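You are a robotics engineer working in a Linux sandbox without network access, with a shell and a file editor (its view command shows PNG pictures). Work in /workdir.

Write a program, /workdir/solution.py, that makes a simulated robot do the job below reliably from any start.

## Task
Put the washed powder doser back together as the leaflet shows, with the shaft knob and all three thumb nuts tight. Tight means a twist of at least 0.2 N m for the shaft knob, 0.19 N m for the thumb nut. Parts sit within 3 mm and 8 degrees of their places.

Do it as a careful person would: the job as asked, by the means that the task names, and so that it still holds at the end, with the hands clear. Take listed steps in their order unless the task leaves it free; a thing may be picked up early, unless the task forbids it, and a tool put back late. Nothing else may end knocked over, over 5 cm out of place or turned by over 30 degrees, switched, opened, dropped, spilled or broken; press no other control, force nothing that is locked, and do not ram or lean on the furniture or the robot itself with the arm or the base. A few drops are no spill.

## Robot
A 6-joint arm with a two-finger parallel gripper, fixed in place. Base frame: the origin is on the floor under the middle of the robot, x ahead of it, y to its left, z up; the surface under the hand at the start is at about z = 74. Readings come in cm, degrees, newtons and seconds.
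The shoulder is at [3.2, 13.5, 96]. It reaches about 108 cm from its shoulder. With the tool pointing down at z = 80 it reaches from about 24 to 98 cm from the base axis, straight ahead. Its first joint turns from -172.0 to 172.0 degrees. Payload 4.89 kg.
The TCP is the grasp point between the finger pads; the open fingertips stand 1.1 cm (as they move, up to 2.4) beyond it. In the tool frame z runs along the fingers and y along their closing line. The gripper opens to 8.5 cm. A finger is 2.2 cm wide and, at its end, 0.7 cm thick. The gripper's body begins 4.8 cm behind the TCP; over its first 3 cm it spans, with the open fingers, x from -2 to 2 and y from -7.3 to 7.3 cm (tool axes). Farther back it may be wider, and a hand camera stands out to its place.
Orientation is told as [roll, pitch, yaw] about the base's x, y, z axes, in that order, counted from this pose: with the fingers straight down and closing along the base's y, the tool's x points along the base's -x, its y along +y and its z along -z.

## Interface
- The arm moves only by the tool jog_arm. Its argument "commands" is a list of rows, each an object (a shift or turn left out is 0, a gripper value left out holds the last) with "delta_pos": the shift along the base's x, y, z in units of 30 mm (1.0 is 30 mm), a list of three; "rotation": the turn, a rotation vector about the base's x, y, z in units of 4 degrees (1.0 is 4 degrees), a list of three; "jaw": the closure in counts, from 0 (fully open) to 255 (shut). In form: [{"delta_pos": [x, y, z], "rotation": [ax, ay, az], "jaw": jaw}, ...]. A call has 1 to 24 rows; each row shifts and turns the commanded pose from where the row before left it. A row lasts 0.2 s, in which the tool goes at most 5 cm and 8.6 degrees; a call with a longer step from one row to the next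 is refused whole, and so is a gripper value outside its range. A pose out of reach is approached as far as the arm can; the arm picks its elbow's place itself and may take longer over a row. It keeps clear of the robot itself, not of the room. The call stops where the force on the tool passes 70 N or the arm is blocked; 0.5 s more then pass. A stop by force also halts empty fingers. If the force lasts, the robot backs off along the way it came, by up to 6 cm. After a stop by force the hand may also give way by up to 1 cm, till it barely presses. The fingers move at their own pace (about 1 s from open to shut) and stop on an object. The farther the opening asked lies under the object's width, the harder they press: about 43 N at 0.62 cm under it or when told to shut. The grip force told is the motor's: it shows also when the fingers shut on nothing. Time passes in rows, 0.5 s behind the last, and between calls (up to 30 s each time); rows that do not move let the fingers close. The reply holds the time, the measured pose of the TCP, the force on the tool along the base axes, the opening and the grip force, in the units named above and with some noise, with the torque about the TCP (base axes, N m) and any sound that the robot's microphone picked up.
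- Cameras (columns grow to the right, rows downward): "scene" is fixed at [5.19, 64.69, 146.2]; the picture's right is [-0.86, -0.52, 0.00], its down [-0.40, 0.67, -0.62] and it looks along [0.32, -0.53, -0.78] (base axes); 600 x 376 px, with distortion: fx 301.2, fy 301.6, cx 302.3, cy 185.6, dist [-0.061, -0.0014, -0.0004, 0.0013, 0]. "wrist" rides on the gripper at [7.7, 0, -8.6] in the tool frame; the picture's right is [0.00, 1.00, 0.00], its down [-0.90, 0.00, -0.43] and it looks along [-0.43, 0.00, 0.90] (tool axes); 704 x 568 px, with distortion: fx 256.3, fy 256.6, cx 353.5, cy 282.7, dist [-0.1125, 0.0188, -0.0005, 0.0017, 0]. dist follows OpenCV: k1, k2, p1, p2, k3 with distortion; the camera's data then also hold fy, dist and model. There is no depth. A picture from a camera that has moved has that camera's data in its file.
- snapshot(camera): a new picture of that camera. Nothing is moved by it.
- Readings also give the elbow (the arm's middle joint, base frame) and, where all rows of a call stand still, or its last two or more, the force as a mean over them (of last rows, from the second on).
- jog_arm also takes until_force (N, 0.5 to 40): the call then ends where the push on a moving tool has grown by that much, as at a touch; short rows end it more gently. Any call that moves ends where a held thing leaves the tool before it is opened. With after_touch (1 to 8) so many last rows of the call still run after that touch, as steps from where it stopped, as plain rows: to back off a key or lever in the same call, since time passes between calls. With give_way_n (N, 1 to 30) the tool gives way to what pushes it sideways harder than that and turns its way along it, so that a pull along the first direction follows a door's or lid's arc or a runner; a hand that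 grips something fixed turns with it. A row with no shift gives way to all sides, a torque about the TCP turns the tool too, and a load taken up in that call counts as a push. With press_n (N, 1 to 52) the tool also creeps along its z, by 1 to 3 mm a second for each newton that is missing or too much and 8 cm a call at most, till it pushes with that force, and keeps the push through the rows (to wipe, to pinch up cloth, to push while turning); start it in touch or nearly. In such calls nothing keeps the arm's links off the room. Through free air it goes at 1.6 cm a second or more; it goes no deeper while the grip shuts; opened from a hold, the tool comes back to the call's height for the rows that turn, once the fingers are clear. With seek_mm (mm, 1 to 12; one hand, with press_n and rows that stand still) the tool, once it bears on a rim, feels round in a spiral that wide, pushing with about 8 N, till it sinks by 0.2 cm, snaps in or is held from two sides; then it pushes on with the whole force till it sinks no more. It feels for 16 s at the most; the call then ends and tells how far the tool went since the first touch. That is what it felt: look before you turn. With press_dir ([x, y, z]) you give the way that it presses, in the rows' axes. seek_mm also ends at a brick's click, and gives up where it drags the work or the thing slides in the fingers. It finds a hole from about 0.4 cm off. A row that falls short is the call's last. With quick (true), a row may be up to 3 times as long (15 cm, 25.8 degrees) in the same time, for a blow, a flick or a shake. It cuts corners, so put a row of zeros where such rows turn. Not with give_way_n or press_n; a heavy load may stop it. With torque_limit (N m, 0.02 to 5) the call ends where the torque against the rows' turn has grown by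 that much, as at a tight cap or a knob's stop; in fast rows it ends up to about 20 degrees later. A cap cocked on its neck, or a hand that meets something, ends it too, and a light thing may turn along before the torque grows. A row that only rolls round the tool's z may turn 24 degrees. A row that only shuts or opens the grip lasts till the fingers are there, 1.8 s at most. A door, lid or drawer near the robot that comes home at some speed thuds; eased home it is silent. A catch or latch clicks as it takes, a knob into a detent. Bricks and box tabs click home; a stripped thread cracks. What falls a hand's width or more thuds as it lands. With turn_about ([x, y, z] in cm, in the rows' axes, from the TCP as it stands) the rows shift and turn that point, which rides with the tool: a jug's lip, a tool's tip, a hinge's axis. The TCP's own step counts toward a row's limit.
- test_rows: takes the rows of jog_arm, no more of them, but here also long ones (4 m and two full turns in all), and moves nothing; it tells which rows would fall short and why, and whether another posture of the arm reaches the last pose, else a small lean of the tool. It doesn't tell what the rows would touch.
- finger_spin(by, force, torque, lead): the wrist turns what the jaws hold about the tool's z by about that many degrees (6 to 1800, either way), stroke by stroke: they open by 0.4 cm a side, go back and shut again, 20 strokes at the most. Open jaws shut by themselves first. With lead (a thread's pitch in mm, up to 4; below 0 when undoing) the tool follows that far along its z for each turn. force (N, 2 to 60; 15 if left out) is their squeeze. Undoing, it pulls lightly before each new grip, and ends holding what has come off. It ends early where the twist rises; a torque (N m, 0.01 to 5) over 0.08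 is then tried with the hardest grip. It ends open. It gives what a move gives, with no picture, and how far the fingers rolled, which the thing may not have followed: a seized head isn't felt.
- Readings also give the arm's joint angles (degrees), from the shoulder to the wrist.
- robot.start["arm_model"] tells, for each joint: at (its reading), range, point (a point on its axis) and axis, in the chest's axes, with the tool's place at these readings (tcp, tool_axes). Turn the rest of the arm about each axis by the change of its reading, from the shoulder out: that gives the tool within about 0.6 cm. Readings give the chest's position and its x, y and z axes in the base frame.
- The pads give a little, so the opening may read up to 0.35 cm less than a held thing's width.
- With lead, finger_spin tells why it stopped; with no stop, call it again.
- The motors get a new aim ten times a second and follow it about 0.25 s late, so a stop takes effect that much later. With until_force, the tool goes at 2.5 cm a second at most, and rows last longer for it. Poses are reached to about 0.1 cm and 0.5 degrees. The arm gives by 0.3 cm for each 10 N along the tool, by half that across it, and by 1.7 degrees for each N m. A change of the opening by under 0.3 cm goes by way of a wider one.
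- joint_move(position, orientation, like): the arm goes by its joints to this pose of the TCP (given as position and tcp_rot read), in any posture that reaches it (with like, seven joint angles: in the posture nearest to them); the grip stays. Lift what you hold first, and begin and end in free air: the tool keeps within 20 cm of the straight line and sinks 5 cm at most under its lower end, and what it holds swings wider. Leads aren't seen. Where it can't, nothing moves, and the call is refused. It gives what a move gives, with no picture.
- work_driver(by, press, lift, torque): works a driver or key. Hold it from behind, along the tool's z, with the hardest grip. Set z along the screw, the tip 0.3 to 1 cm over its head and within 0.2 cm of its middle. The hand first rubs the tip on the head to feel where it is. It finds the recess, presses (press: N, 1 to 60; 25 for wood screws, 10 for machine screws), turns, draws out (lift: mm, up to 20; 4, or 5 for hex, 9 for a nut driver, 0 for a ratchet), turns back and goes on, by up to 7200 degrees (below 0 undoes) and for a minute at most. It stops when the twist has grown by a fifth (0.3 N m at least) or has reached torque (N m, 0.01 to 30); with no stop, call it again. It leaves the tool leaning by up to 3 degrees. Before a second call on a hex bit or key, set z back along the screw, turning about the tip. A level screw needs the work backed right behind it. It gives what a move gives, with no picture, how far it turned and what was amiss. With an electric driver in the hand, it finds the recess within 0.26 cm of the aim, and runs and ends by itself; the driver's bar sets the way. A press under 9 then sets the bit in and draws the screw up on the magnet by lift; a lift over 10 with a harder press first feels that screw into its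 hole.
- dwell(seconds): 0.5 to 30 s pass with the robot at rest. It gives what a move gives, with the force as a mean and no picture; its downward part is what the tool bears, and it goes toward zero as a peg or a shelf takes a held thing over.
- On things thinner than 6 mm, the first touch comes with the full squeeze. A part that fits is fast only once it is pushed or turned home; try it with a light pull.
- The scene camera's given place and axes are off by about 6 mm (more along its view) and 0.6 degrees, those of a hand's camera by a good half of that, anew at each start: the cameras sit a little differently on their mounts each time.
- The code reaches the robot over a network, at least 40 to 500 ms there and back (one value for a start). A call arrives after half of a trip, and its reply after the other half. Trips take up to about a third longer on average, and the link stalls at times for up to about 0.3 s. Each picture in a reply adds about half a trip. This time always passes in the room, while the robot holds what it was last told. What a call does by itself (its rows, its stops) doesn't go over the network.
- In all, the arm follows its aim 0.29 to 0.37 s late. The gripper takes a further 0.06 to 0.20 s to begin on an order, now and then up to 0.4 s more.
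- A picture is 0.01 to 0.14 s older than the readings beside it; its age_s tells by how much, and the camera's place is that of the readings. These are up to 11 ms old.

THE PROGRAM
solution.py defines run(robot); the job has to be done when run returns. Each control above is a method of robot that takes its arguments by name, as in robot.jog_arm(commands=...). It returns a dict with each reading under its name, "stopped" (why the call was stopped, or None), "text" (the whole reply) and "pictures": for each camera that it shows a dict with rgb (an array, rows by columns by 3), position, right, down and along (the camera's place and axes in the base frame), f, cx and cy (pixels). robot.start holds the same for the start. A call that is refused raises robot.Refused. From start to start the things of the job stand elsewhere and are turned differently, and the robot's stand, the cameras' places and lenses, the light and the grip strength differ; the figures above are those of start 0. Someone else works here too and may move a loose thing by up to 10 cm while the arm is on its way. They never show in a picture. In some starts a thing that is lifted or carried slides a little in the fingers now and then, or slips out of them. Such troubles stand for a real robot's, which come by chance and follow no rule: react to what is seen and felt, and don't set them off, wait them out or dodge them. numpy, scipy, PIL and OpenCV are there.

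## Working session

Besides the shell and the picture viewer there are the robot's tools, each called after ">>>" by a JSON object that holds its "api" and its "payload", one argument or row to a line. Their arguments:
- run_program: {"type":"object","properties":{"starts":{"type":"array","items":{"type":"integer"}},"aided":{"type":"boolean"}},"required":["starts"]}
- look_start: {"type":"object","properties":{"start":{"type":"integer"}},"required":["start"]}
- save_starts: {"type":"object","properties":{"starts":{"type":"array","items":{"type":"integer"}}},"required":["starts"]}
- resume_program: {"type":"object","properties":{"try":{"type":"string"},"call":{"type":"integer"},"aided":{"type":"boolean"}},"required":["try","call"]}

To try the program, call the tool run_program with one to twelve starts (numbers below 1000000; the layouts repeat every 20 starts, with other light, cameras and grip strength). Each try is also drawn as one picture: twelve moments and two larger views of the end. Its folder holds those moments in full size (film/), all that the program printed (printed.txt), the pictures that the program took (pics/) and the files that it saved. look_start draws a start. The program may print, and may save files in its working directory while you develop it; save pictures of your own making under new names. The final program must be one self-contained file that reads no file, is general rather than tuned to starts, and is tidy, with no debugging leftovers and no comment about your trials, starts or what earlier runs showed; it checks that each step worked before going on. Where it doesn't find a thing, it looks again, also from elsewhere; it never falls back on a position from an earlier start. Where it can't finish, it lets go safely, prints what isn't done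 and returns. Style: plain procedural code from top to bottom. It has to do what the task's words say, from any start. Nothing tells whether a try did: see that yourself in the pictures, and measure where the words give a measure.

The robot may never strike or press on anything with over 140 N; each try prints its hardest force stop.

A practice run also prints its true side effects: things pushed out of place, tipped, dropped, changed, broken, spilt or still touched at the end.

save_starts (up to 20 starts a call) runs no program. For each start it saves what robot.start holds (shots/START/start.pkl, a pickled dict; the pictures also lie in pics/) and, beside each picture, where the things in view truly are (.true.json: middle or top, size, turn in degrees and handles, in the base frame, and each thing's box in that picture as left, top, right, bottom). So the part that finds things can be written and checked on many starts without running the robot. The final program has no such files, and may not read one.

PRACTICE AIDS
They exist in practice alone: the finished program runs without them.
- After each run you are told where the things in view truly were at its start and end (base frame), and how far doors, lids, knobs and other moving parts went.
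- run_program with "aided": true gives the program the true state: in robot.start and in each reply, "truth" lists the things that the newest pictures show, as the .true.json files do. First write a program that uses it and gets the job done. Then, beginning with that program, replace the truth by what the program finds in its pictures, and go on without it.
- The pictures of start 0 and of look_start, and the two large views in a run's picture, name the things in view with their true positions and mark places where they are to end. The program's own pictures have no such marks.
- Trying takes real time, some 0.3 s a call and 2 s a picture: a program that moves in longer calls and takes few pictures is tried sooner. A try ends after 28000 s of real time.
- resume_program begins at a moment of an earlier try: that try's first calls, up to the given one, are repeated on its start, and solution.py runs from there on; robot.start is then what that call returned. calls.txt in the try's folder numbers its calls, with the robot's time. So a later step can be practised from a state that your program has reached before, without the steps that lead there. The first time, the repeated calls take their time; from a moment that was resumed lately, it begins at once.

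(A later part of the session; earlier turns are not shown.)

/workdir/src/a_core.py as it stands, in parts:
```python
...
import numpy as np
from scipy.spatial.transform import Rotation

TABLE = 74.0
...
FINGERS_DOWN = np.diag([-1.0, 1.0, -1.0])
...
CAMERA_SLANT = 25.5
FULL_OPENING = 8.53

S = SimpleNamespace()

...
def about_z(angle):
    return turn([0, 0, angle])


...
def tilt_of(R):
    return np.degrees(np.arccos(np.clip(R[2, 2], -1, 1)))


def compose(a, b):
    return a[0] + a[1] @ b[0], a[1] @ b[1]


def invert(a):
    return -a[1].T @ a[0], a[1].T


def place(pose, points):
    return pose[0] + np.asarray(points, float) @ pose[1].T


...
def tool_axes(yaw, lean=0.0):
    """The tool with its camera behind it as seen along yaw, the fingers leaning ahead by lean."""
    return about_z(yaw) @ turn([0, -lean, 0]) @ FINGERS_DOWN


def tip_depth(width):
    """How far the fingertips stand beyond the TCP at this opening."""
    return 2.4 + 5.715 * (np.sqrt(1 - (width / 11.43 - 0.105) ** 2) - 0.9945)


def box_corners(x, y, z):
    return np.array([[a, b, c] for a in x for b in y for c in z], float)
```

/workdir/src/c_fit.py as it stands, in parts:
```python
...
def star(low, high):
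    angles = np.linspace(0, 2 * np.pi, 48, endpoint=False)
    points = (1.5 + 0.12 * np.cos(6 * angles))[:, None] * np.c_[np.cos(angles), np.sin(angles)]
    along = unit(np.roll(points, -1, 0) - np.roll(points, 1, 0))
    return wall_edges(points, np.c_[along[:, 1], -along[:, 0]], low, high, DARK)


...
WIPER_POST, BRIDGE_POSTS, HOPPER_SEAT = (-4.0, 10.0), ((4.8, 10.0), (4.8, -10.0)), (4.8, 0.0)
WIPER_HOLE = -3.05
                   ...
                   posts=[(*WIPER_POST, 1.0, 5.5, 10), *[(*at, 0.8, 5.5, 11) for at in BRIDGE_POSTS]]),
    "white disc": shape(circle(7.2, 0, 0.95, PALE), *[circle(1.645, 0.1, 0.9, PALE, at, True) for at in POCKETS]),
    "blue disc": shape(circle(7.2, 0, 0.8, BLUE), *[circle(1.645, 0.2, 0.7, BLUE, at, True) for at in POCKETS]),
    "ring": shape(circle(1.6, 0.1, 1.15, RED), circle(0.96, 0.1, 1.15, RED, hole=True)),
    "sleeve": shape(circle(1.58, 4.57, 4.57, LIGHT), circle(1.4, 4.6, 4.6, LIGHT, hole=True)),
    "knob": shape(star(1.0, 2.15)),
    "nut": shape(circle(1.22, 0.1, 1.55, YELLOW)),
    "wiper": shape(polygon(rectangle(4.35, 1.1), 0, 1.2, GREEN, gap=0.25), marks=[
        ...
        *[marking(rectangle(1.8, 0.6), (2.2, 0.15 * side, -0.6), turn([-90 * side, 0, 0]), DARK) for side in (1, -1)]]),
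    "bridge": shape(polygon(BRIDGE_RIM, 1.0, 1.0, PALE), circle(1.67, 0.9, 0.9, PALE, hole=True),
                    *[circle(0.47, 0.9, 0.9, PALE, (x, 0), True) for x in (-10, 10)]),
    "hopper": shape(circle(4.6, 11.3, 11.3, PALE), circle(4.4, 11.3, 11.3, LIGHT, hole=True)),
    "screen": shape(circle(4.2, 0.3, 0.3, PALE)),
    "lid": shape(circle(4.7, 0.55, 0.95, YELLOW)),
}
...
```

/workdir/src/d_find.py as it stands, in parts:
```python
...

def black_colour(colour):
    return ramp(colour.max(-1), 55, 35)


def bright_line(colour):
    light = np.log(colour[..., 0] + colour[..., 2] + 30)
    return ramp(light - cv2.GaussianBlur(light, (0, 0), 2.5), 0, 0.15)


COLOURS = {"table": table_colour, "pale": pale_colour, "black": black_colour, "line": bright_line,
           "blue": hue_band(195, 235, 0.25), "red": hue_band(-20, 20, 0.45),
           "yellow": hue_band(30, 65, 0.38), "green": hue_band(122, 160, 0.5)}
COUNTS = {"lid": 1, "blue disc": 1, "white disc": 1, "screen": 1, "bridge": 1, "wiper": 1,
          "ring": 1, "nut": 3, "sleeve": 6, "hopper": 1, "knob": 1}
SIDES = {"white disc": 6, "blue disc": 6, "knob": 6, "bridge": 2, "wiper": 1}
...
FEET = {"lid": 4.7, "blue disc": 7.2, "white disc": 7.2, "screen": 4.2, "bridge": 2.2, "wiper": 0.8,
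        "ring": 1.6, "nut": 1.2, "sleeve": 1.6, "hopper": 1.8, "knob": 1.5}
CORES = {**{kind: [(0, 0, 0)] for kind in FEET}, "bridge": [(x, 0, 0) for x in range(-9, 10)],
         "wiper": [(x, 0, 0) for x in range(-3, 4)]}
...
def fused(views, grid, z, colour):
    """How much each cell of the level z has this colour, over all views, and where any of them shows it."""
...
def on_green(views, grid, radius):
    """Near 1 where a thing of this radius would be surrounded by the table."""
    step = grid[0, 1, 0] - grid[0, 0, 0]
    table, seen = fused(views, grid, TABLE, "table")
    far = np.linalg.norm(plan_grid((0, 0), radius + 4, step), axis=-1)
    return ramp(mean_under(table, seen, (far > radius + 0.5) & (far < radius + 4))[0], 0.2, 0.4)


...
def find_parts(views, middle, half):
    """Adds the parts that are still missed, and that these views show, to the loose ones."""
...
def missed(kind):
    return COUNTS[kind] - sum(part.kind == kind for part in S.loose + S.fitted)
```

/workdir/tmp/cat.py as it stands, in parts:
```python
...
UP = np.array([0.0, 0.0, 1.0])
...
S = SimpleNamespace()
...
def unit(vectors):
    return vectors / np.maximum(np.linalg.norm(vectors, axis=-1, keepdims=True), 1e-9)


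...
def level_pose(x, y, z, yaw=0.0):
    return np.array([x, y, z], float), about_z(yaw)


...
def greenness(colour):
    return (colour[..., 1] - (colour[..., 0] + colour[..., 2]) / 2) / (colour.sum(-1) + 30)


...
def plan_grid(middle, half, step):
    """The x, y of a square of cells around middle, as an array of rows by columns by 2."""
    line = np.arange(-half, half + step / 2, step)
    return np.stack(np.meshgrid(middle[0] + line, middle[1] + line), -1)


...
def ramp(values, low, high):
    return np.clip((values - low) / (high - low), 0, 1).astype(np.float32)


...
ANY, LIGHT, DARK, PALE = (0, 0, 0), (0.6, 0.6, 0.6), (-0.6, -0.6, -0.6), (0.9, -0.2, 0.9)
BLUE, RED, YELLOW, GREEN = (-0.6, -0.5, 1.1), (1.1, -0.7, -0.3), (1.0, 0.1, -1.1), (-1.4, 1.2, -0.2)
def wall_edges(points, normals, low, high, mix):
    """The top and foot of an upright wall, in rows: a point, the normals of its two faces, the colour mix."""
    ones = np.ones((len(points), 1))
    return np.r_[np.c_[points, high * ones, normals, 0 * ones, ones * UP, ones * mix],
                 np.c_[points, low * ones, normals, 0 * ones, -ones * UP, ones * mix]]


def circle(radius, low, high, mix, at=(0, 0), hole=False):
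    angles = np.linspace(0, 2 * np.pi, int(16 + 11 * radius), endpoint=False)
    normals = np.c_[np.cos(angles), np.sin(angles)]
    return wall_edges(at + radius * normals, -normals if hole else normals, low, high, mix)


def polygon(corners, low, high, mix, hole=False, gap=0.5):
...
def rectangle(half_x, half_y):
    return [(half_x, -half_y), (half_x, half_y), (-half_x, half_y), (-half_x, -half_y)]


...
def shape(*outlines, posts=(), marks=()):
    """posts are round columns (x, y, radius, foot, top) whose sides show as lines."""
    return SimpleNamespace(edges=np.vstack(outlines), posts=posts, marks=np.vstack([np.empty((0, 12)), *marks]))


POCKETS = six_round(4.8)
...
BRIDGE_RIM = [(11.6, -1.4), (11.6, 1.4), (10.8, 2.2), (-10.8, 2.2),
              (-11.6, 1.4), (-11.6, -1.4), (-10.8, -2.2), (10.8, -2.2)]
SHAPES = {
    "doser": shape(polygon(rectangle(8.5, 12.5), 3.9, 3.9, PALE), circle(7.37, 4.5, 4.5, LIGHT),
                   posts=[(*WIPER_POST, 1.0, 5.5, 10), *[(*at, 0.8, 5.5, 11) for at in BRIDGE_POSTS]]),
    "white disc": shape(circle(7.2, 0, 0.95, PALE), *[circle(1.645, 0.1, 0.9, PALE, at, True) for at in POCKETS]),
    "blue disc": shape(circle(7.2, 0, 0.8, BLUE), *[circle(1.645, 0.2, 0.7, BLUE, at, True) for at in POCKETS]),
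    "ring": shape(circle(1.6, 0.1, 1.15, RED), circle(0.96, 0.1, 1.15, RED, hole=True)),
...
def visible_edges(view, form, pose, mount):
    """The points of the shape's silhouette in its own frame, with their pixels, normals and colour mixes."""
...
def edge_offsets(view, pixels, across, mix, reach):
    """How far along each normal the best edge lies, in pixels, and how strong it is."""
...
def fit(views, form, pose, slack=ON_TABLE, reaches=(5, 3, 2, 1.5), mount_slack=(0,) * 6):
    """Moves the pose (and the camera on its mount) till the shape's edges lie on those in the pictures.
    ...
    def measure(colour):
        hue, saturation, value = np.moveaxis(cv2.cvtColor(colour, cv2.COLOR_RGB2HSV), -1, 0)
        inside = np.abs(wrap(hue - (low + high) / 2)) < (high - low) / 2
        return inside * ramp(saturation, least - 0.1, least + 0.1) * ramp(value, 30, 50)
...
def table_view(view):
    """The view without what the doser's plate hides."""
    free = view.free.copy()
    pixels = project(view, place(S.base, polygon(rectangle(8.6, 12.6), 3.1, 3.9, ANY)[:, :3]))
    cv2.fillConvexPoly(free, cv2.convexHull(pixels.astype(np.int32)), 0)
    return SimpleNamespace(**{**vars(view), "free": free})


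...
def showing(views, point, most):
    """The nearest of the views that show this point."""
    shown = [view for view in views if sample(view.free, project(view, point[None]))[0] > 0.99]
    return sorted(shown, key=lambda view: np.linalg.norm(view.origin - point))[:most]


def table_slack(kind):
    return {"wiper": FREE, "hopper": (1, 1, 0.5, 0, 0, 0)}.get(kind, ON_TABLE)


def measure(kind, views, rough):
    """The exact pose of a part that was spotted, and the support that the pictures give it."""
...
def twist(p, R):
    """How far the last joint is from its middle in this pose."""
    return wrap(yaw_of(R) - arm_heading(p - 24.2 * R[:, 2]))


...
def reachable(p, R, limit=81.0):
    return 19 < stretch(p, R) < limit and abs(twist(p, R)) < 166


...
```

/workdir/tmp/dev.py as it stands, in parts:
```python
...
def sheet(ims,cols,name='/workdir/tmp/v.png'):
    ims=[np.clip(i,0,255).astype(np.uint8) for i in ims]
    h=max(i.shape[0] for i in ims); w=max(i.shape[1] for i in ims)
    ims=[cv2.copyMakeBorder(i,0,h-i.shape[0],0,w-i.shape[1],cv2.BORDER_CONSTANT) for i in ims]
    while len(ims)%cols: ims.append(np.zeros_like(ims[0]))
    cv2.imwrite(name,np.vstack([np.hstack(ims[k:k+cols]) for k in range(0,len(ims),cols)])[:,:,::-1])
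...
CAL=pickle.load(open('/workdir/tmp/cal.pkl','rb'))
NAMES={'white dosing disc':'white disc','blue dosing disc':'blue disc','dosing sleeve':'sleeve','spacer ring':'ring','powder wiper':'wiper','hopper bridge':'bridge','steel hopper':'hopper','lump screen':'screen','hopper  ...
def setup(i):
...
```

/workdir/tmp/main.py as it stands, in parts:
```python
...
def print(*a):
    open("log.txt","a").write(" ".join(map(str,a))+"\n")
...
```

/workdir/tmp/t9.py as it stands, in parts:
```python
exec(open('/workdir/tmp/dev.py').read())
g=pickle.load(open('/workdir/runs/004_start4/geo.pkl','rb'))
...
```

View /workdir/tmp/v.png

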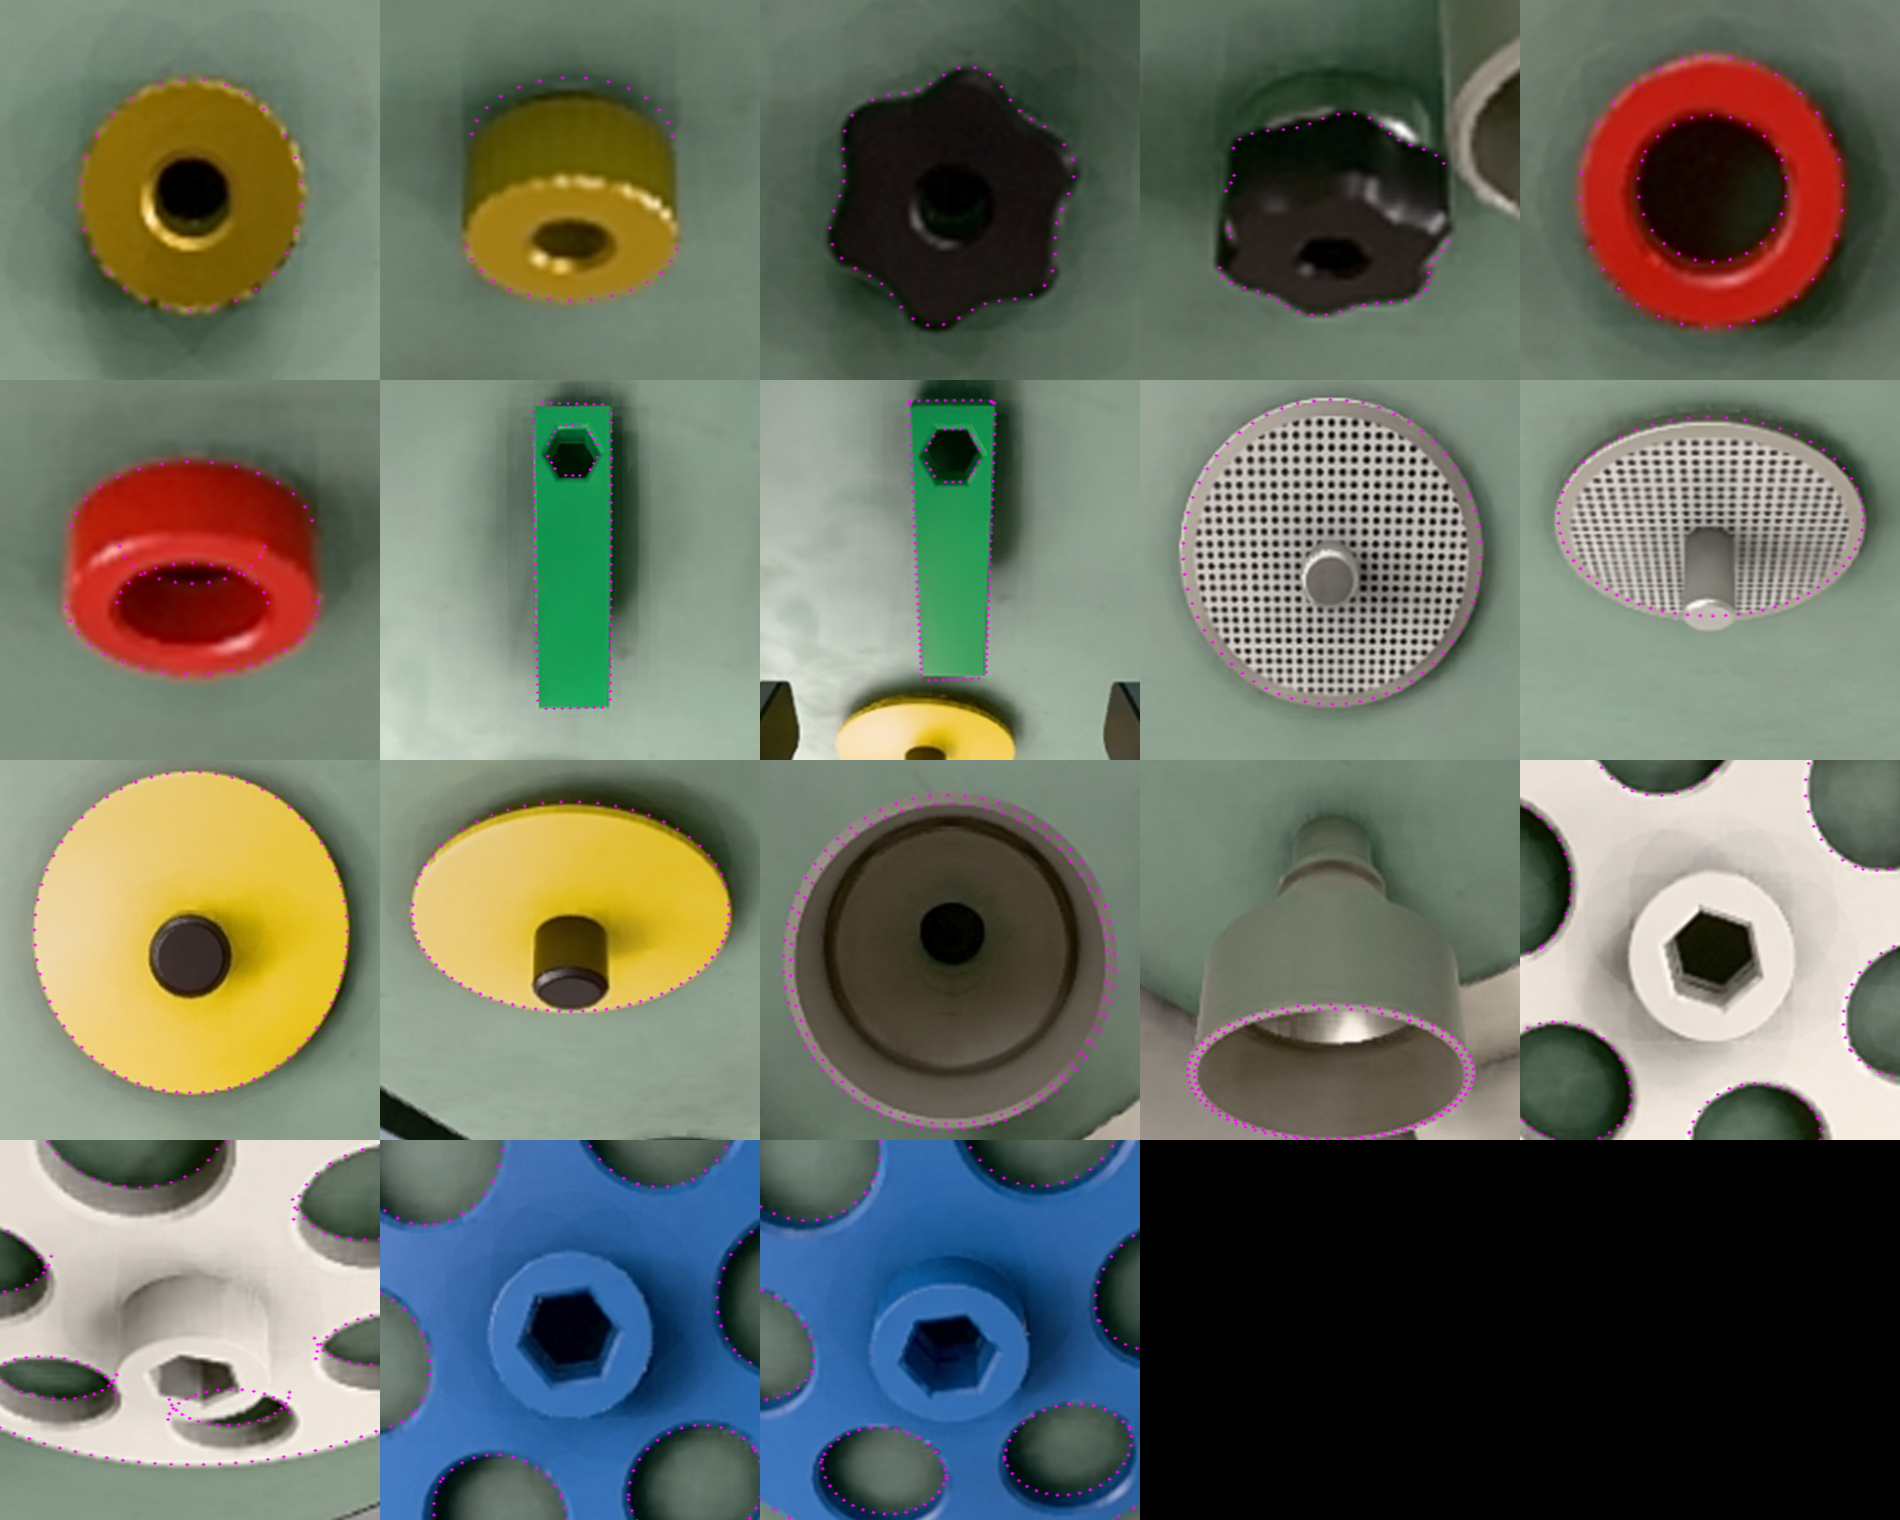

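```bash
cd /workdir && cat > tmp/t10.py <<'E'
exec(open('/workdir/tmp/dev.py').read())
import os
def star2(r,a,low,high):
    angles = np.linspace(0, 2 * np.pi, 48, endpoint=False)
    points = (r + a * np.cos(6 * angles))[:, None] * np.c_[np.cos(angles), np.sin(angles)]
    along = unit(np.roll(points, -1, 0) - np.roll(points, 1, 0))
    return wall_edges(points, np.c_[along[:, 1], -along[:, 0]], low, high, DARK)
F={'nut':(lambda r,l,h:shape(circle(r,l,h,YELLOW)),[1.22,.45,1.55]),
'screen':(lambda r,l,h:shape(circle(r,l,h,PALE)),[4.2,.35,.4]),
'lid':(lambda r,l,h:shape(circle(r,l,h,YELLOW)),[4.7,.55,.95]),
'ring':(lambda r,l,h,q:shape(circle(r,l,h,RED),circle(q,h,h,RED,hole=True)),[1.6,.1,1.15,1.0]),
'knob':(lambda r,a,l,h:shape(star2(r,a,l,h)),[1.5,.12,1.0,2.15]),
'sleeve':(lambda r,q,h:shape(circle(r,h,h,LIGHT),circle(q,h,h,LIGHT,hole=True)),[1.58,1.4,4.58]),
'hopper':(lambda r,q:shape(circle(r,11.3,11.3,PALE),circle(q,11.3,11.3,LIGHT,hole=True)),[4.6,4.4]),
'wiper':(lambda a,b,h:shape(polygon(rectangle(a,b),0,h,GREEN,gap=.25)),[4.35,1.1,1.2]),
'white disc':(lambda r,l,h,q,l2,h2:shape(circle(r,l,h,PALE),*[circle(q,l2,h2,PALE,at,True) for at in POCKETS]),[7.2,0,.95,1.645,.1,.9]),
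'blue disc':(lambda r,l,h,q,l2,h2:shape(circle(r,l,h,BLUE),*[circle(q,l2,h2,BLUE,at,True) for at in POCKETS]),[7.2,0,.8,1.645,.2,.7]),
'bridge':(lambda a,b,l,h,q,l2,h2:shape(polygon(np.array(BRIDGE_RIM)+np.sign(BRIDGE_RIM)*[a,b],l,h,PALE),circle(q,l2,h2,PALE,hole=True)),[0,0,.95,.95,1.67,.9,.9]),
}
D={k:[] for k in F}
for i in (0,2,8,9,12,13,15):
    views,T=setup(i)
    S.base,S.mount,_,_=fit(views,SHAPES['doser'],S.base,(1,1,0,0,0,1),mount_slack=(.5,)*6)
    views=[table_view(v) for v in views]
    for t in T:
        k=NAMES[t['name']]
        if k not in sys.argv[1:] or (k=='sleeve' and len(D[k])%3==2 and np.random.rand()<.7): continue
        p,s=measure(k,views,level_pose(*t['centre'][:2],74,t['yaw']))
        D[k].append((showing(views,p[0]+UP,5),p,S.mount))
for k in sys.argv[1:]:
    f,x=F[k]; x=np.array(x,float)
    def score(x):
        form=f(*x); r=[]
        for vs,p,m in D[k]:
            S.mount=m
            q=fit(vs,form,p,table_slack(k),(2.5,1.5))[0]
            for v in vs:
                pts,px,ac,mix=visible_edges(v,form,q,m)
                if len(pts):
                    o,st=edge_offsets(v,px,ac,mix,2); r.append(ramp(st,3,12)*np.exp(-(o/.6)**2))
        return np.concatenate(r).mean()
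    best=s0=score(x)
    for step in (.12,.05,.02):
        for j in range(len(x)):
            for sg in (1,-1):
                moved=False
                while True:
                    y=x.copy(); y[j]+=sg*step; s=score(y)
                    if s>best+.001: best,x,moved=s,y,True
                    else: break
                if moved: break
    print(k,round(s0,3),round(best,3),x,flush=True)
E
export OMP_NUM_THREADS=1; (python3 tmp/t10.py nut screen lid ring knob sleeve hopper wiper > tmp/o1.txt &  python3 tmp/t10.py "white disc" "blue disc" bridge > tmp/o2.txt; wait); cat tmp/o1.txt tmp/o2.txt
```

```text
nut 0.7 0.722 [1.2  0.44 1.57]
screen 0.769 0.847 [4.2  0.43 0.5 ]
lid 0.684 0.807 [4.7  0.72 0.98]
ring 0.632 0.757 [1.6  0.12 1.17 0.93]
knob 0.643 0.713 [1.5  0.14 1.02 2.04]
sleeve 0.622 0.701 [1.61 1.37 4.56]
hopper 0.395 0.81 [4.6  4.28]
wiper 0.593 0.602 [4.35 1.1  1.15]
white disc 0.719 0.737 [7.2   0.05  0.98  1.645 0.1   0.92 ]
blue disc 0.659 0.694 [7.2   0.1   0.75  1.645 0.2   0.67 ]
bridge 0.785 0.834 [0.   0.   0.95 0.95 1.67 0.8  0.95]
```

```bash
cd /workdir && python3 - <<'E'
s=open('src/c_fit.py').read()
s=s.replace('circle(1.22, 0.1, 1.55, YELLOW)','circle(1.2, 0.44, 1.57, YELLOW)')
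s=s.replace('circle(4.2, 0.3, 0.3, PALE)','circle(4.2, 0.43, 0.5, PALE)')
s=s.replace('circle(4.7, 0.55, 0.95, YELLOW)','circle(4.7, 0.72, 0.98, YELLOW)')
s=s.replace('circle(1.6, 0.1, 1.15, RED), circle(0.96, 0.1, 1.15, RED, hole=True)','circle(1.6, 0.12, 1.17, RED), circle(0.94, 1.17, 1.17, RED, hole=True)')
s=s.replace('1.5 + 0.12 * np.cos','1.5 + 0.14 * np.cos').replace('star(1.0, 2.15)','star(1.0, 2.05)')
s=s.replace('circle(1.58, 4.57, 4.57, LIGHT), circle(1.4, 4.6, 4.6, LIGHT, hole=True)','circle(1.6, 4.57, 4.57, LIGHT), circle(1.37, 4.57, 4.57, LIGHT, hole=True)')
s=s.replace('circle(4.4, 11.3, 11.3, LIGHT, hole=True)','circle(4.28, 11.3, 11.3, LIGHT, hole=True)')
s=s.replace('circle(7.2, 0, 0.95, PALE)','circle(7.2, 0.05, 0.97, PALE)').replace('circle(7.2, 0, 0.8, BLUE)','circle(7.2, 0.1, 0.75, BLUE)')
s=s.replace('polygon(BRIDGE_RIM, 1.0, 1.0, PALE), circle(1.67, 0.9, 0.9, PALE, hole=True)','polygon(BRIDGE_RIM, 0.95, 0.95, PALE), circle(1.67, 0.8, 0.95, PALE, hole=True)')
open('src/c_fit.py','w').write(s)
E
cat > src/f_plan.py <<'E'
# ---------------------------------------------------------------- room for the gripper

def lathe(*profile, at=(0, 0)):
    """Points on the skin of a round body, given as (radius, height) pairs."""
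    rings = []
    for a, b in zip(np.array(profile, float), profile[1:]):
        for radius, z in np.linspace(a, b, int(np.linalg.norm(b - a) / 0.45) + 2):
            angles = np.linspace(0, 2 * np.pi, int(radius * 18) + 1, endpoint=False)
            rings.append(np.c_[at[0] + radius * np.cos(angles), at[1] + radius * np.sin(angles), z + 0 * angles])
    return np.vstack(rings)


def block(*spans):
    return box_corners(*[np.linspace(low, high, int((high - low) / 0.5) + 2) for low, high in spans])


BODIES = {
    "white disc": lathe((7.2, 0), (7.2, 1), (1.6, 1), (1.6, 2.6), (0, 2.6)),
    "blue disc": lathe((7.2, 0), (7.2, 0.8), (1.6, 0.8), (1.6, 2.2), (0, 2.2)),
    "ring": lathe((1.6, 0), (1.6, 1.2), (1, 1.2)),
    "sleeve": lathe((1.6, 0), (1.6, 4.6), (1.3, 4.6)),
    "knob": lathe((1.3, 0), (1.64, 1), (1.64, 2.2), (0, 2.2)),
    "nut": lathe((1.2, 0), (1.2, 1.6), (0, 1.6)),
    "wiper": np.r_[block((-4.35, 4.35), (-1.1, 1.1), (0, 1.2)), block((0.4, 4), (-0.15, 0.15), (-1.2, 0))],
    "bridge": block((-11.6, 11.6), (-2.2, 2.2), (0, 1)),
    "hopper": lathe((1.6, 0), (1.6, 2.9), (2, 2.9), (4.6, 7), (4.6, 11.3), (4.3, 11.3)),
    "screen": lathe((4.2, 0), (4.2, 0.5), (0.7, 0.5), (0.7, 3), (0, 3)),
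    "lid": lathe((4.7, 0), (4.7, 1), (1.05, 1), (1.05, 3.1), (0, 3.1)),
    "doser": np.vstack([
        block((-8.5, 8.5), (-12.5, 12.5), (3.6, 4)), lathe((7.4, 4.5), (0.9, 4.5), (0.9, 10.4), (0.4, 11.6)),
        lathe((1, 4), (1, 10.3), (0.4, 12.7), at=WIPER_POST),
        *[lathe((0.8, 4), (0.8, 11.2), (0.4, 11.2), (0.4, 13.2), at=at) for at in BRIDGE_POSTS],
        *[lathe((0.9, 0), (0.9, 3.5), at=at) for at in rectangle(7.2, 11.2)]]),
}


def map_fixtures(views):
    """Points on what stands about besides the parts: the black holders and the leaflet behind the doser."""
    views = [table_view(view) for view in views]
    grid, points = plan_grid(S.base[0], 64, 0.4), []
    local = (grid - S.base[0][:2]) @ S.base[1][:2, :2]
    vacant = on_green(views, grid, 2) > 0.5
    for part in S.loose:
        if part.kind != "wiper":
            for core in place(part.pose, CORES[part.kind]):
                vacant &= np.linalg.norm(grid - core[:2], axis=-1) > FEET[part.kind] + 0.6
    for z in TABLE + np.arange(0.6, 3.7, 0.5):
        black = (fused(views, grid, z, "holder")[0] > 0.85) & vacant
        black = cv2.morphologyEx(black.astype(np.uint8), cv2.MORPH_OPEN, np.ones((3, 3))) > 0
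        points.append(np.c_[grid[black], np.full(black.sum(), z)])
    pale = (fused(views, grid, TABLE, "pale")[0] > 0.6) & (local[..., 0] > 9) & (np.abs(local[..., 1]) < 62)
    pale = cv2.morphologyEx(pale.astype(np.uint8), cv2.MORPH_OPEN, np.ones((26, 26))) > 0
    for v in np.arange(-62, 62, 1.0):
        strip = pale & (np.abs(local[..., 1] - v) < 0.5)
        if strip.any():
            foot = local[strip][:, 0].min()
            points.append(place(S.base, [(foot + 0.45 * z + back, v, z)
                                         for z in range(28) for back in range(0, 28 - z, 2)]))
    S.fixtures = np.vstack(points)


def obstacles(but=None):
    things = [place(part.pose, BODIES[part.kind]) for part in S.loose + S.fitted if part is not but]
    return np.vstack([place(S.base, BODIES["doser"]), S.fixtures, *things])


def around(points, middle, radius):
    return points[np.linalg.norm(points[:, :2] - middle[:2], axis=1) < radius]


def gripper_boxes(width, opening):
    """The gripper between two openings, as boxes (low and high corner) on one side of the tool."""
    inner, outer, tip = width / 2, opening / 2, tip_depth(width)
    return np.array([[(-1.1, inner, -30), (1.1, outer + 0.8, tip)],
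                     [(-1.35, inner, -30), (1.35, outer + 1.5, tip - 1.5)],
                     [(-1.95, inner, -30), (1.95, outer + 3.05, tip - 3.6)],
                     [(-2, 0, -30), (2, min(outer + 4.5, 7.3), -4.8)],
                     [(-3.9, 0, -30), (3.9, 4.3, -6.3)],
                     [(0, 0, -30), (10.2, 2.3, -7.3)]])


def clearance(tool, boxes, points):
    """The least gap between the gripper and these points as it comes straight down into this pose."""
    lowest = min(place(tool, box_corners(*box.T) * [1, side, 1])[:, 2].min() for box in boxes[1:] for side in (1, -1))
    gap = lowest - TABLE
    for rise in (0, 1.2, 2.5, 4, 6) if tool[1][2, 2] > -0.995 else (0,):
        local = (points - tool[0] - rise * UP) @ tool[1]
        local[:, 1] = np.abs(local[:, 1])
        local = local[(local[:, 2] < 4.5) & (local[:, 1] < 9.5) & (np.abs(local[:, 0] - 3) < 9.5)]
        for low, high in boxes if len(local) else ():
            beyond = np.maximum(low - local, local - high)
            gap = min(gap, (np.linalg.norm(np.maximum(beyond, 0), axis=1) + np.minimum(beyond.max(1), 0)).min())
    return gap


def above(pose, height):
    return pose[0] + height * UP, pose[1]


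# For each part: the width that the fingers close on, and the height of their tips over the part's foot.
GRIPS = {"white disc": (3.2, 1.25), "blue disc": (3.2, 1.0), "ring": (3.2, 0.2), "sleeve": (3.2, 3.3),
         "knob": (2.95, 0.9), "nut": (2.4, 0.45), "wiper": (2.2, 0.1), "bridge": (0.96, 0.2),
         "hopper": (0.45, 8.8), "screen": (1.36, 1.3), "lid": (2.1, 1.35)}


def grip_spots(kind):
    """Where on a part the fingers may close: x, y, the tool's yaw, and what speaks against it."""
    yaws = range(0, 360, 60 if kind == "knob" else 15)
    if kind == "bridge":
        return [(0, y, yaw, 0) for y in (-1.72, 1.72) for yaw in (0, 180)]
    if kind == "wiper":
        return [(x, 0, yaw, 0.04 * abs(x)) for x in (-2, -1, 0, 1, 2, 3) for yaw in (0, 180)]
    if kind == "hopper":
        return [(*about_z(yaw)[:2, 1] * side, yaw, 0) for yaw in yaws for side in (-4.38, 4.38)]
    return [(*about_z(yaw)[:2, 0] * off, yaw, 0.3 * abs(off)) for yaw in yaws for off in (0, -0.55, 0.55)]


def grips(kind):
    """The tool's poses in the part's frame that grip it, each with what speaks against it."""
    width, height = GRIPS[kind]
    for lean in (0, -12, 12, -24, 24, -36, 36):
        edge = 0.7 * np.clip(lean / 25, -1, 1)
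        for x, y, yaw, cost in grip_spots(kind):
            R = tool_axes(yaw, lean)
            z = height + (1.1 - abs(edge)) * np.sin(np.radians(abs(lean)))
            yield (np.array([x, y, z]) - R @ (edge, 0, tip_depth(width)), R), cost + 0.008 * abs(lean)


def alike(kind, seat):
    """The poses in which a part sits the same as in this one."""
    count = 24 if kind == "knob" else SIDES.get(kind, 24)
    return [compose(seat, level_pose(0, 0, 0, 360 * k / count)) for k in range(count)]


def plan_setting(kind, grip, seat, points):
    """The best way to set a part that is held in this grip on its seat: its rating and the part's pose."""
    width, best = GRIPS[kind][0], (-np.inf, None)
    for pose in alike(kind, seat):
        tool = compose(pose, grip)
        if reachable(*tool) and reachable(*above(tool, ENTRIES[kind] + 1)):
            gap = clearance(tool, gripper_boxes(width, width + 0.55), points)
            rating = min(gap, 0.5) + 3 * min(gap - 0.1, 0) - 0.0005 * abs(twist(*tool))
            best = max(best, (rating, pose), key=lambda option: option[0])
    return best


def plan_grip(part, seat):
    """The grip with the most room both on the table and at the seat: its rating and the grip."""
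    width = GRIPS[part.kind][0]
    boxes, points = gripper_boxes(width, width + SPARE), obstacles(part)
    here, there = around(points, part.pose[0], 26), around(points, seat[0], 22)
    here, there = here[here[:, 2] > TABLE + 0.1], there[there[:, 2] > seat[0][2] - 1.5]
    options, best = [], (-np.inf, None)
    for grip, cost in grips(part.kind):
        tool = compose(part.pose, grip)
        if reachable(*tool) and reachable(*above(tool, 6)) and cost < 0.75 - max([o[0] for o in options] + [-9]) + 0.3:
            gap = clearance(tool, boxes, here)
            options.append((min(gap, 0.75) + 3 * min(gap - 0.1, 0) - cost - 0.0005 * abs(twist(*tool)), grip))
    for rating, grip in sorted(options, key=lambda option: -option[0]):
        if rating + 0.35 < best[0]:
            break
        best = max(best, (rating + plan_setting(part.kind, grip, seat, there)[0], grip), key=lambda option: option[0])
    return best


def way_out(part):
    """The least level shift that takes a part clear of what hangs over it."""
    body, points = place(part.pose, BODIES[part.kind]), around(obstacles(part), part.pose[0], 24)
    beside = cKDTree(points)
    overhead = cKDTree(points[points[:, 2] > body[:, 2].max() + 0.3][:, :2].reshape(-1, 2))
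    room = min(0.3, beside.query(body)[0].min()) - 0.05
    for length in np.arange(0, 9, 0.75):
        for way in [about_z(angle)[:, 0] for angle in range(0, 360, 20)] if length else [0 * UP]:
            if overhead.query((body + length * way)[:, :2], distance_upper_bound=0.55)[0].min() > 0.55 and all(
                    beside.query(body + t * way, distance_upper_bound=1)[0].min() > room
                    for t in np.arange(0.4, length + 0.4, 0.4)):
                return length * way
    return 0 * UP


E
python3 - <<'E'
s=open('/workdir/src/a_core.py').read()
s=s.replace("from scipy.spatial.transform import Rotation","from scipy.spatial import cKDTree\nfrom scipy.spatial.transform import Rotation")
s=s.replace("FULL_OPENING = 8.53\n","FULL_OPENING = 8.53\nSPARE = 0.9\n")
open('/workdir/src/a_core.py','w').write(s)
s=open('/workdir/src/d_find.py').read()
s=s.replace('''def black_colour(colour):
    return ramp(colour.max(-1), 55, 35)
''','''def black_colour(colour):
    return ramp(colour.max(-1), 55, 35)


def holder_colour(colour):
    return ramp(colour.max(-1), 110, 90) * ramp(greenness(colour), 0.045, 0.025)
''').replace('''"black": black_colour, "line": bright_line,
           "blue"''','''"black": black_colour, "holder": holder_colour,
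           "line": bright_line, "blue"''')
open('/workdir/src/d_find.py','w').write(s)
E
cat > src/g_seat.py <<'E'
# ---------------------------------------------------------------- where the parts belong

ORDER = (["white disc", "ring"] + ["sleeve"] * 6
         + ["blue disc", "knob", "wiper", "nut", "bridge", "nut", "nut", "hopper", "screen", "lid"])

# How far over its seat a part first meets the doser.
ENTRIES = {"white disc": 7.2, "ring": 4.6, "sleeve": 1.0, "blue disc": 3.4, "knob": 1.2, "wiper": 2.4,
           "nut": 1.2, "bridge": 2.0, "hopper": 2.9, "screen": 4.0, "lid": 0.7}


def fitted(kind):
    return [part for part in S.fitted if part.kind == kind]


def seat_of(kind):
    """The pose in which the next part of this kind belongs."""
    done = len(fitted(kind))
    if kind == "sleeve":
        return compose(fitted("white disc")[0].pose, level_pose(*POCKETS[done], 0))
    if kind == "blue disc":
        return above(fitted("white disc")[0].pose, 3.8)
    if kind in ("screen", "lid"):
        return above(fitted("hopper")[0].pose, 7.4 if kind == "screen" else 10.6)
    if kind == "nut":
        return compose(S.base, level_pose(*(WIPER_POST, *BRIDGE_POSTS)[done], 12.2 if done else 11.5))
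    return compose(S.base, {
        "white disc": level_pose(0, 0, 4.5), "ring": level_pose(0, 0, 7.1), "knob": level_pose(0, 0, 10.5),
        "wiper": level_pose(WIPER_POST[0], WIPER_POST[1] + WIPER_HOLE, 10.3, -90),
        "bridge": level_pose(*HOPPER_SEAT, 11.2, 90), "hopper": level_pose(*HOPPER_SEAT, 9.3)}[kind])


E
cat > tmp/t11.py <<'E'
exec(open('/workdir/tmp/dev.py').read())
ims=[]
for i in map(int,sys.argv[2:]):
    views,T=setup(i)
    S.base,S.mount,_,_=fit(views,SHAPES['doser'],S.base,(1,1,0,0,0,1),mount_slack=(.5,)*6)
    S.loose=[];S.fitted=[]
    find_parts(views,S.base[0],66)
    t0=time.time(); map_fixtures(views); t1=time.time()
    pickle.dump(dict(vars(S)),open(f'tmp/S{i}.pkl','wb'))
    P=place(invert(S.base),obstacles()); P=P[np.argsort(P[:,2])]
    im=np.full((400,660,3),255,np.uint8); col=cv2.applyColorMap(np.clip(np.sqrt(np.maximum(P[:,2],0)/27)*255,0,255).astype(np.uint8)[:,None],cv2.COLORMAP_TURBO)[:,0,::-1]
    for p,c in zip(P,col): cv2.circle(im,(int(330-p[1]*5),int(220-p[0]*5)),1,tuple(map(int,c)),-1)
    cv2.putText(im,str(i),(5,20),0,.7,(0,0,0)); ims.append(im)
    s=f'start {i} {t1-t0:.1f}s { {k:missed(k) for k in COUNTS if missed(k)} }'
    for kind in ORDER:
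        t0=time.time(); seat=seat_of(kind)
        c=[(plan_grip(p,seat),p) for p in S.loose if p.kind==kind][:1]
        (r,g),p=c[0]
        w=way_out(p)
        if g is None: s+=f' {kind}:NONE'; p.pose=seat
        else:
            lean=tilt_of(g[1]@FINGERS_DOWN)
            if r<0.8 or lean>1 or w.any(): s+=f' | {kind}: r{r:.2f} lean{lean:.0f} out{np.linalg.norm(w):.1f} {time.time()-t0:.1f}s'
            p.pose=plan_setting(kind,g,seat,around(obstacles(p),seat[0],22))[1]
        S.loose=[q for q in S.loose if q is not p]; S.fitted.append(p)
    print(s,flush=True)
sheet(ims,1,sys.argv[1])
E
export OMP_NUM_THREADS=1; (python3 tmp/t11.py tmp/va.png 0 1 2 7 18 > tmp/o1.txt &  python3 tmp/t11.py tmp/vb.png 8 9 12 13 15 > tmp/o2.txt; wait); cat tmp/o1.txt tmp/o2.txt; python3 -c "
import cv2,numpy as np; cv2.imwrite('tmp/v.png',np.hstack([cv2.imread('tmp/va.png'),cv2.imread('tmp/vb.png')]))"
```

```text
start 0 1.4s {} | sleeve: r1.01 lean12 out0.0 1.8s | blue disc: r1.12 lean12 out0.0 0.5s | wiper: r1.09 lean12 out0.0 0.5s | hopper: r1.25 lean0 out0.8 1.6s | lid: r1.15 lean12 out0.0 0.2s
start 1 1.3s {} | sleeve: r1.00 lean12 out0.0 2.2s
start 2 1.3s {} | sleeve: r1.00 lean12 out0.0 0.4s | knob: r1.05 lean24 out0.0 0.1s | bridge: r1.05 lean12 out1.5 0.5s | nut: r0.71 lean12 out0.8 7.7s
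start 7 1.3s {} | sleeve: r0.95 lean12 out0.0 8.7s | sleeve: r1.01 lean12 out0.0 2.4s | bridge: r0.98 lean24 out1.5 0.5s | lid: r1.15 lean12 out0.0 0.3s
start 18 1.3s {} | ring: r0.20 lean12 out0.8 3.4s | sleeve: r1.15 lean12 out0.0 2.2s | sleeve: r0.98 lean12 out0.0 1.9s | wiper: r0.38 lean24 out0.8 0.2s | bridge: r-0.08 lean0 out0.0 0.3s | nut: r1.10 lean12 out0.0 1.6s | nut: r1.07 lean12 out0.0 1.5s | hopper: r1.06 lean24 out0.0 0.1s | screen: r1.15 lean12 out0.0 0.3s | lid: r1.09 lean12 out0.0 0.3s
start 8 1.3s {} | sleeve: r1.01 lean12 out0.0 2.3s | wiper: r-15.92 lean36 out0.0 0.6s | bridge: r1.19 lean0 out3.8 0.2s
start 9 1.4s {} | sleeve: r1.08 lean12 out0.0 4.0s | sleeve: r1.01 lean12 out0.0 0.7s | bridge: r1.21 lean0 out3.0 0.1s
start 12 1.4s {} | sleeve: r1.12 lean12 out0.0 2.2s | sleeve: r0.92 lean36 out0.0 0.3s | nut: r0.80 lean12 out0.8 9.9s
start 13 1.3s {} | sleeve: r1.02 lean12 out0.0 2.0s | nut: r1.11 lean12 out0.0 1.2s
start 15 1.3s {} | sleeve: r0.98 lean12 out0.0 2.2s | bridge: r1.18 lean0 out1.5 0.2s | hopper: r1.24 lean0 out0.8 1.7s
```

View /workdir/tmp/v.png

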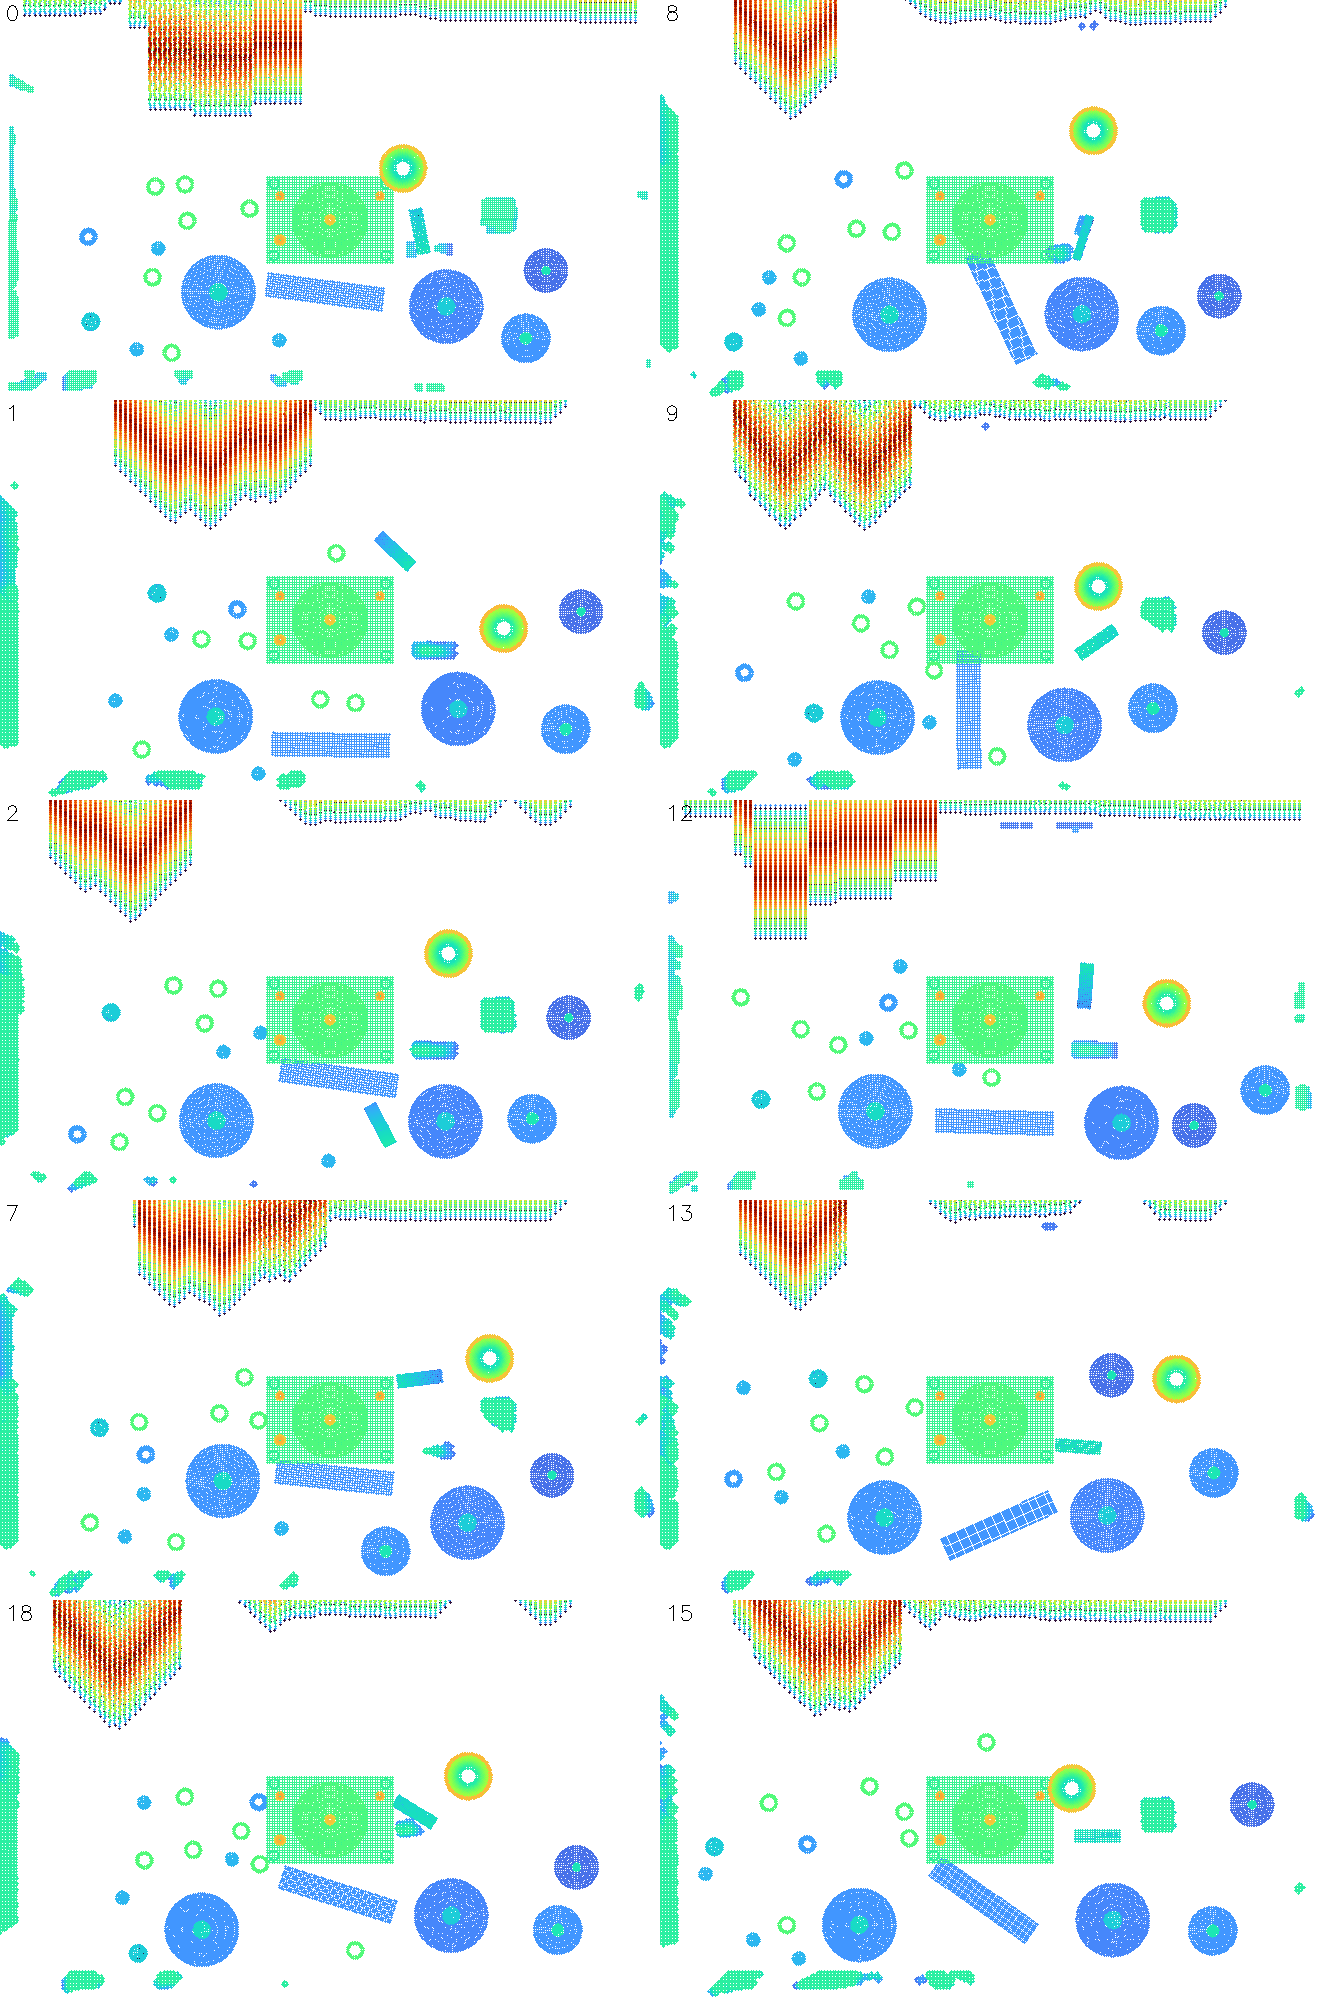

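```bash
cd /workdir && python3 - <<'E'
s=open('src/f_plan.py').read()
a=s.index('def map_fixtures'); b=s.index('def obstacles')
s=s[:a]+'''def solid(mask, size):
    return cv2.morphologyEx(mask.astype(np.uint8), cv2.MORPH_OPEN, np.ones((size, size))) > 0


def map_fixtures(views):
    """Notes the table's outline, and points on the black holders and on the leaflet behind the doser."""
    views, points = [table_view(view) for view in views], []
    local = plan_grid((0, 0), 68, 0.4)
    grid = S.base[0][:2] + local @ S.base[1][:2, :2].T
    table, seen = fused(views, grid, TABLE, "table")
    S.table = Delaunay(cv2.convexHull(grid[solid(table > 0.7, 12)].astype(np.float32))[:, 0])
    vacant = cv2.erode((S.table.find_simplex(grid) >= 0).astype(np.uint8), np.ones((15, 15))) > 0
    for part in S.loose:
        for core in place(part.pose, CORES[part.kind]) if part.kind != "wiper" else ():
            vacant &= np.linalg.norm(grid - core[:2], axis=-1) > FEET[part.kind] + 0.6
    for z in TABLE + np.arange(0.6, 3.7, 0.5):
        black = solid((fused(views, grid, z, "holder")[0] > 0.8) & vacant, 3)
        points.append(np.c_[grid[black], np.full(black.sum(), z)])
    leaflet = solid((table < 0.4) & seen & (local[..., 0] > 9), 30)
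    for strip, line in zip(leaflet[::3], local[::3]):
        if strip.any() and abs(line[0, 1]) < 62:
            u, v = line[strip.argmax()]
            points.append(place(S.base, [(u + 0.45 * z + back, v, z)
                                         for z in range(28) for back in range(0, 28 - z, 2)]))
    S.fixtures = np.vstack(points)


'''+s[b:]
open('src/f_plan.py','w').write(s)
s=open('src/a_core.py').read()
s=s.replace("import cKDTree","import Delaunay, cKDTree")
open('src/a_core.py','w').write(s)
E
export OMP_NUM_THREADS=1; (python3 tmp/t11.py tmp/va.png 0 7 18 > tmp/o1.txt &  python3 tmp/t11.py tmp/vb.png 8 12 13 > tmp/o2.txt; wait); python3 -c "
import cv2,numpy as np; cv2.imwrite('tmp/v.png',np.hstack([cv2.imread('tmp/va.png'),cv2.imread('tmp/vb.png')]))"
```

```text
(no output)
```

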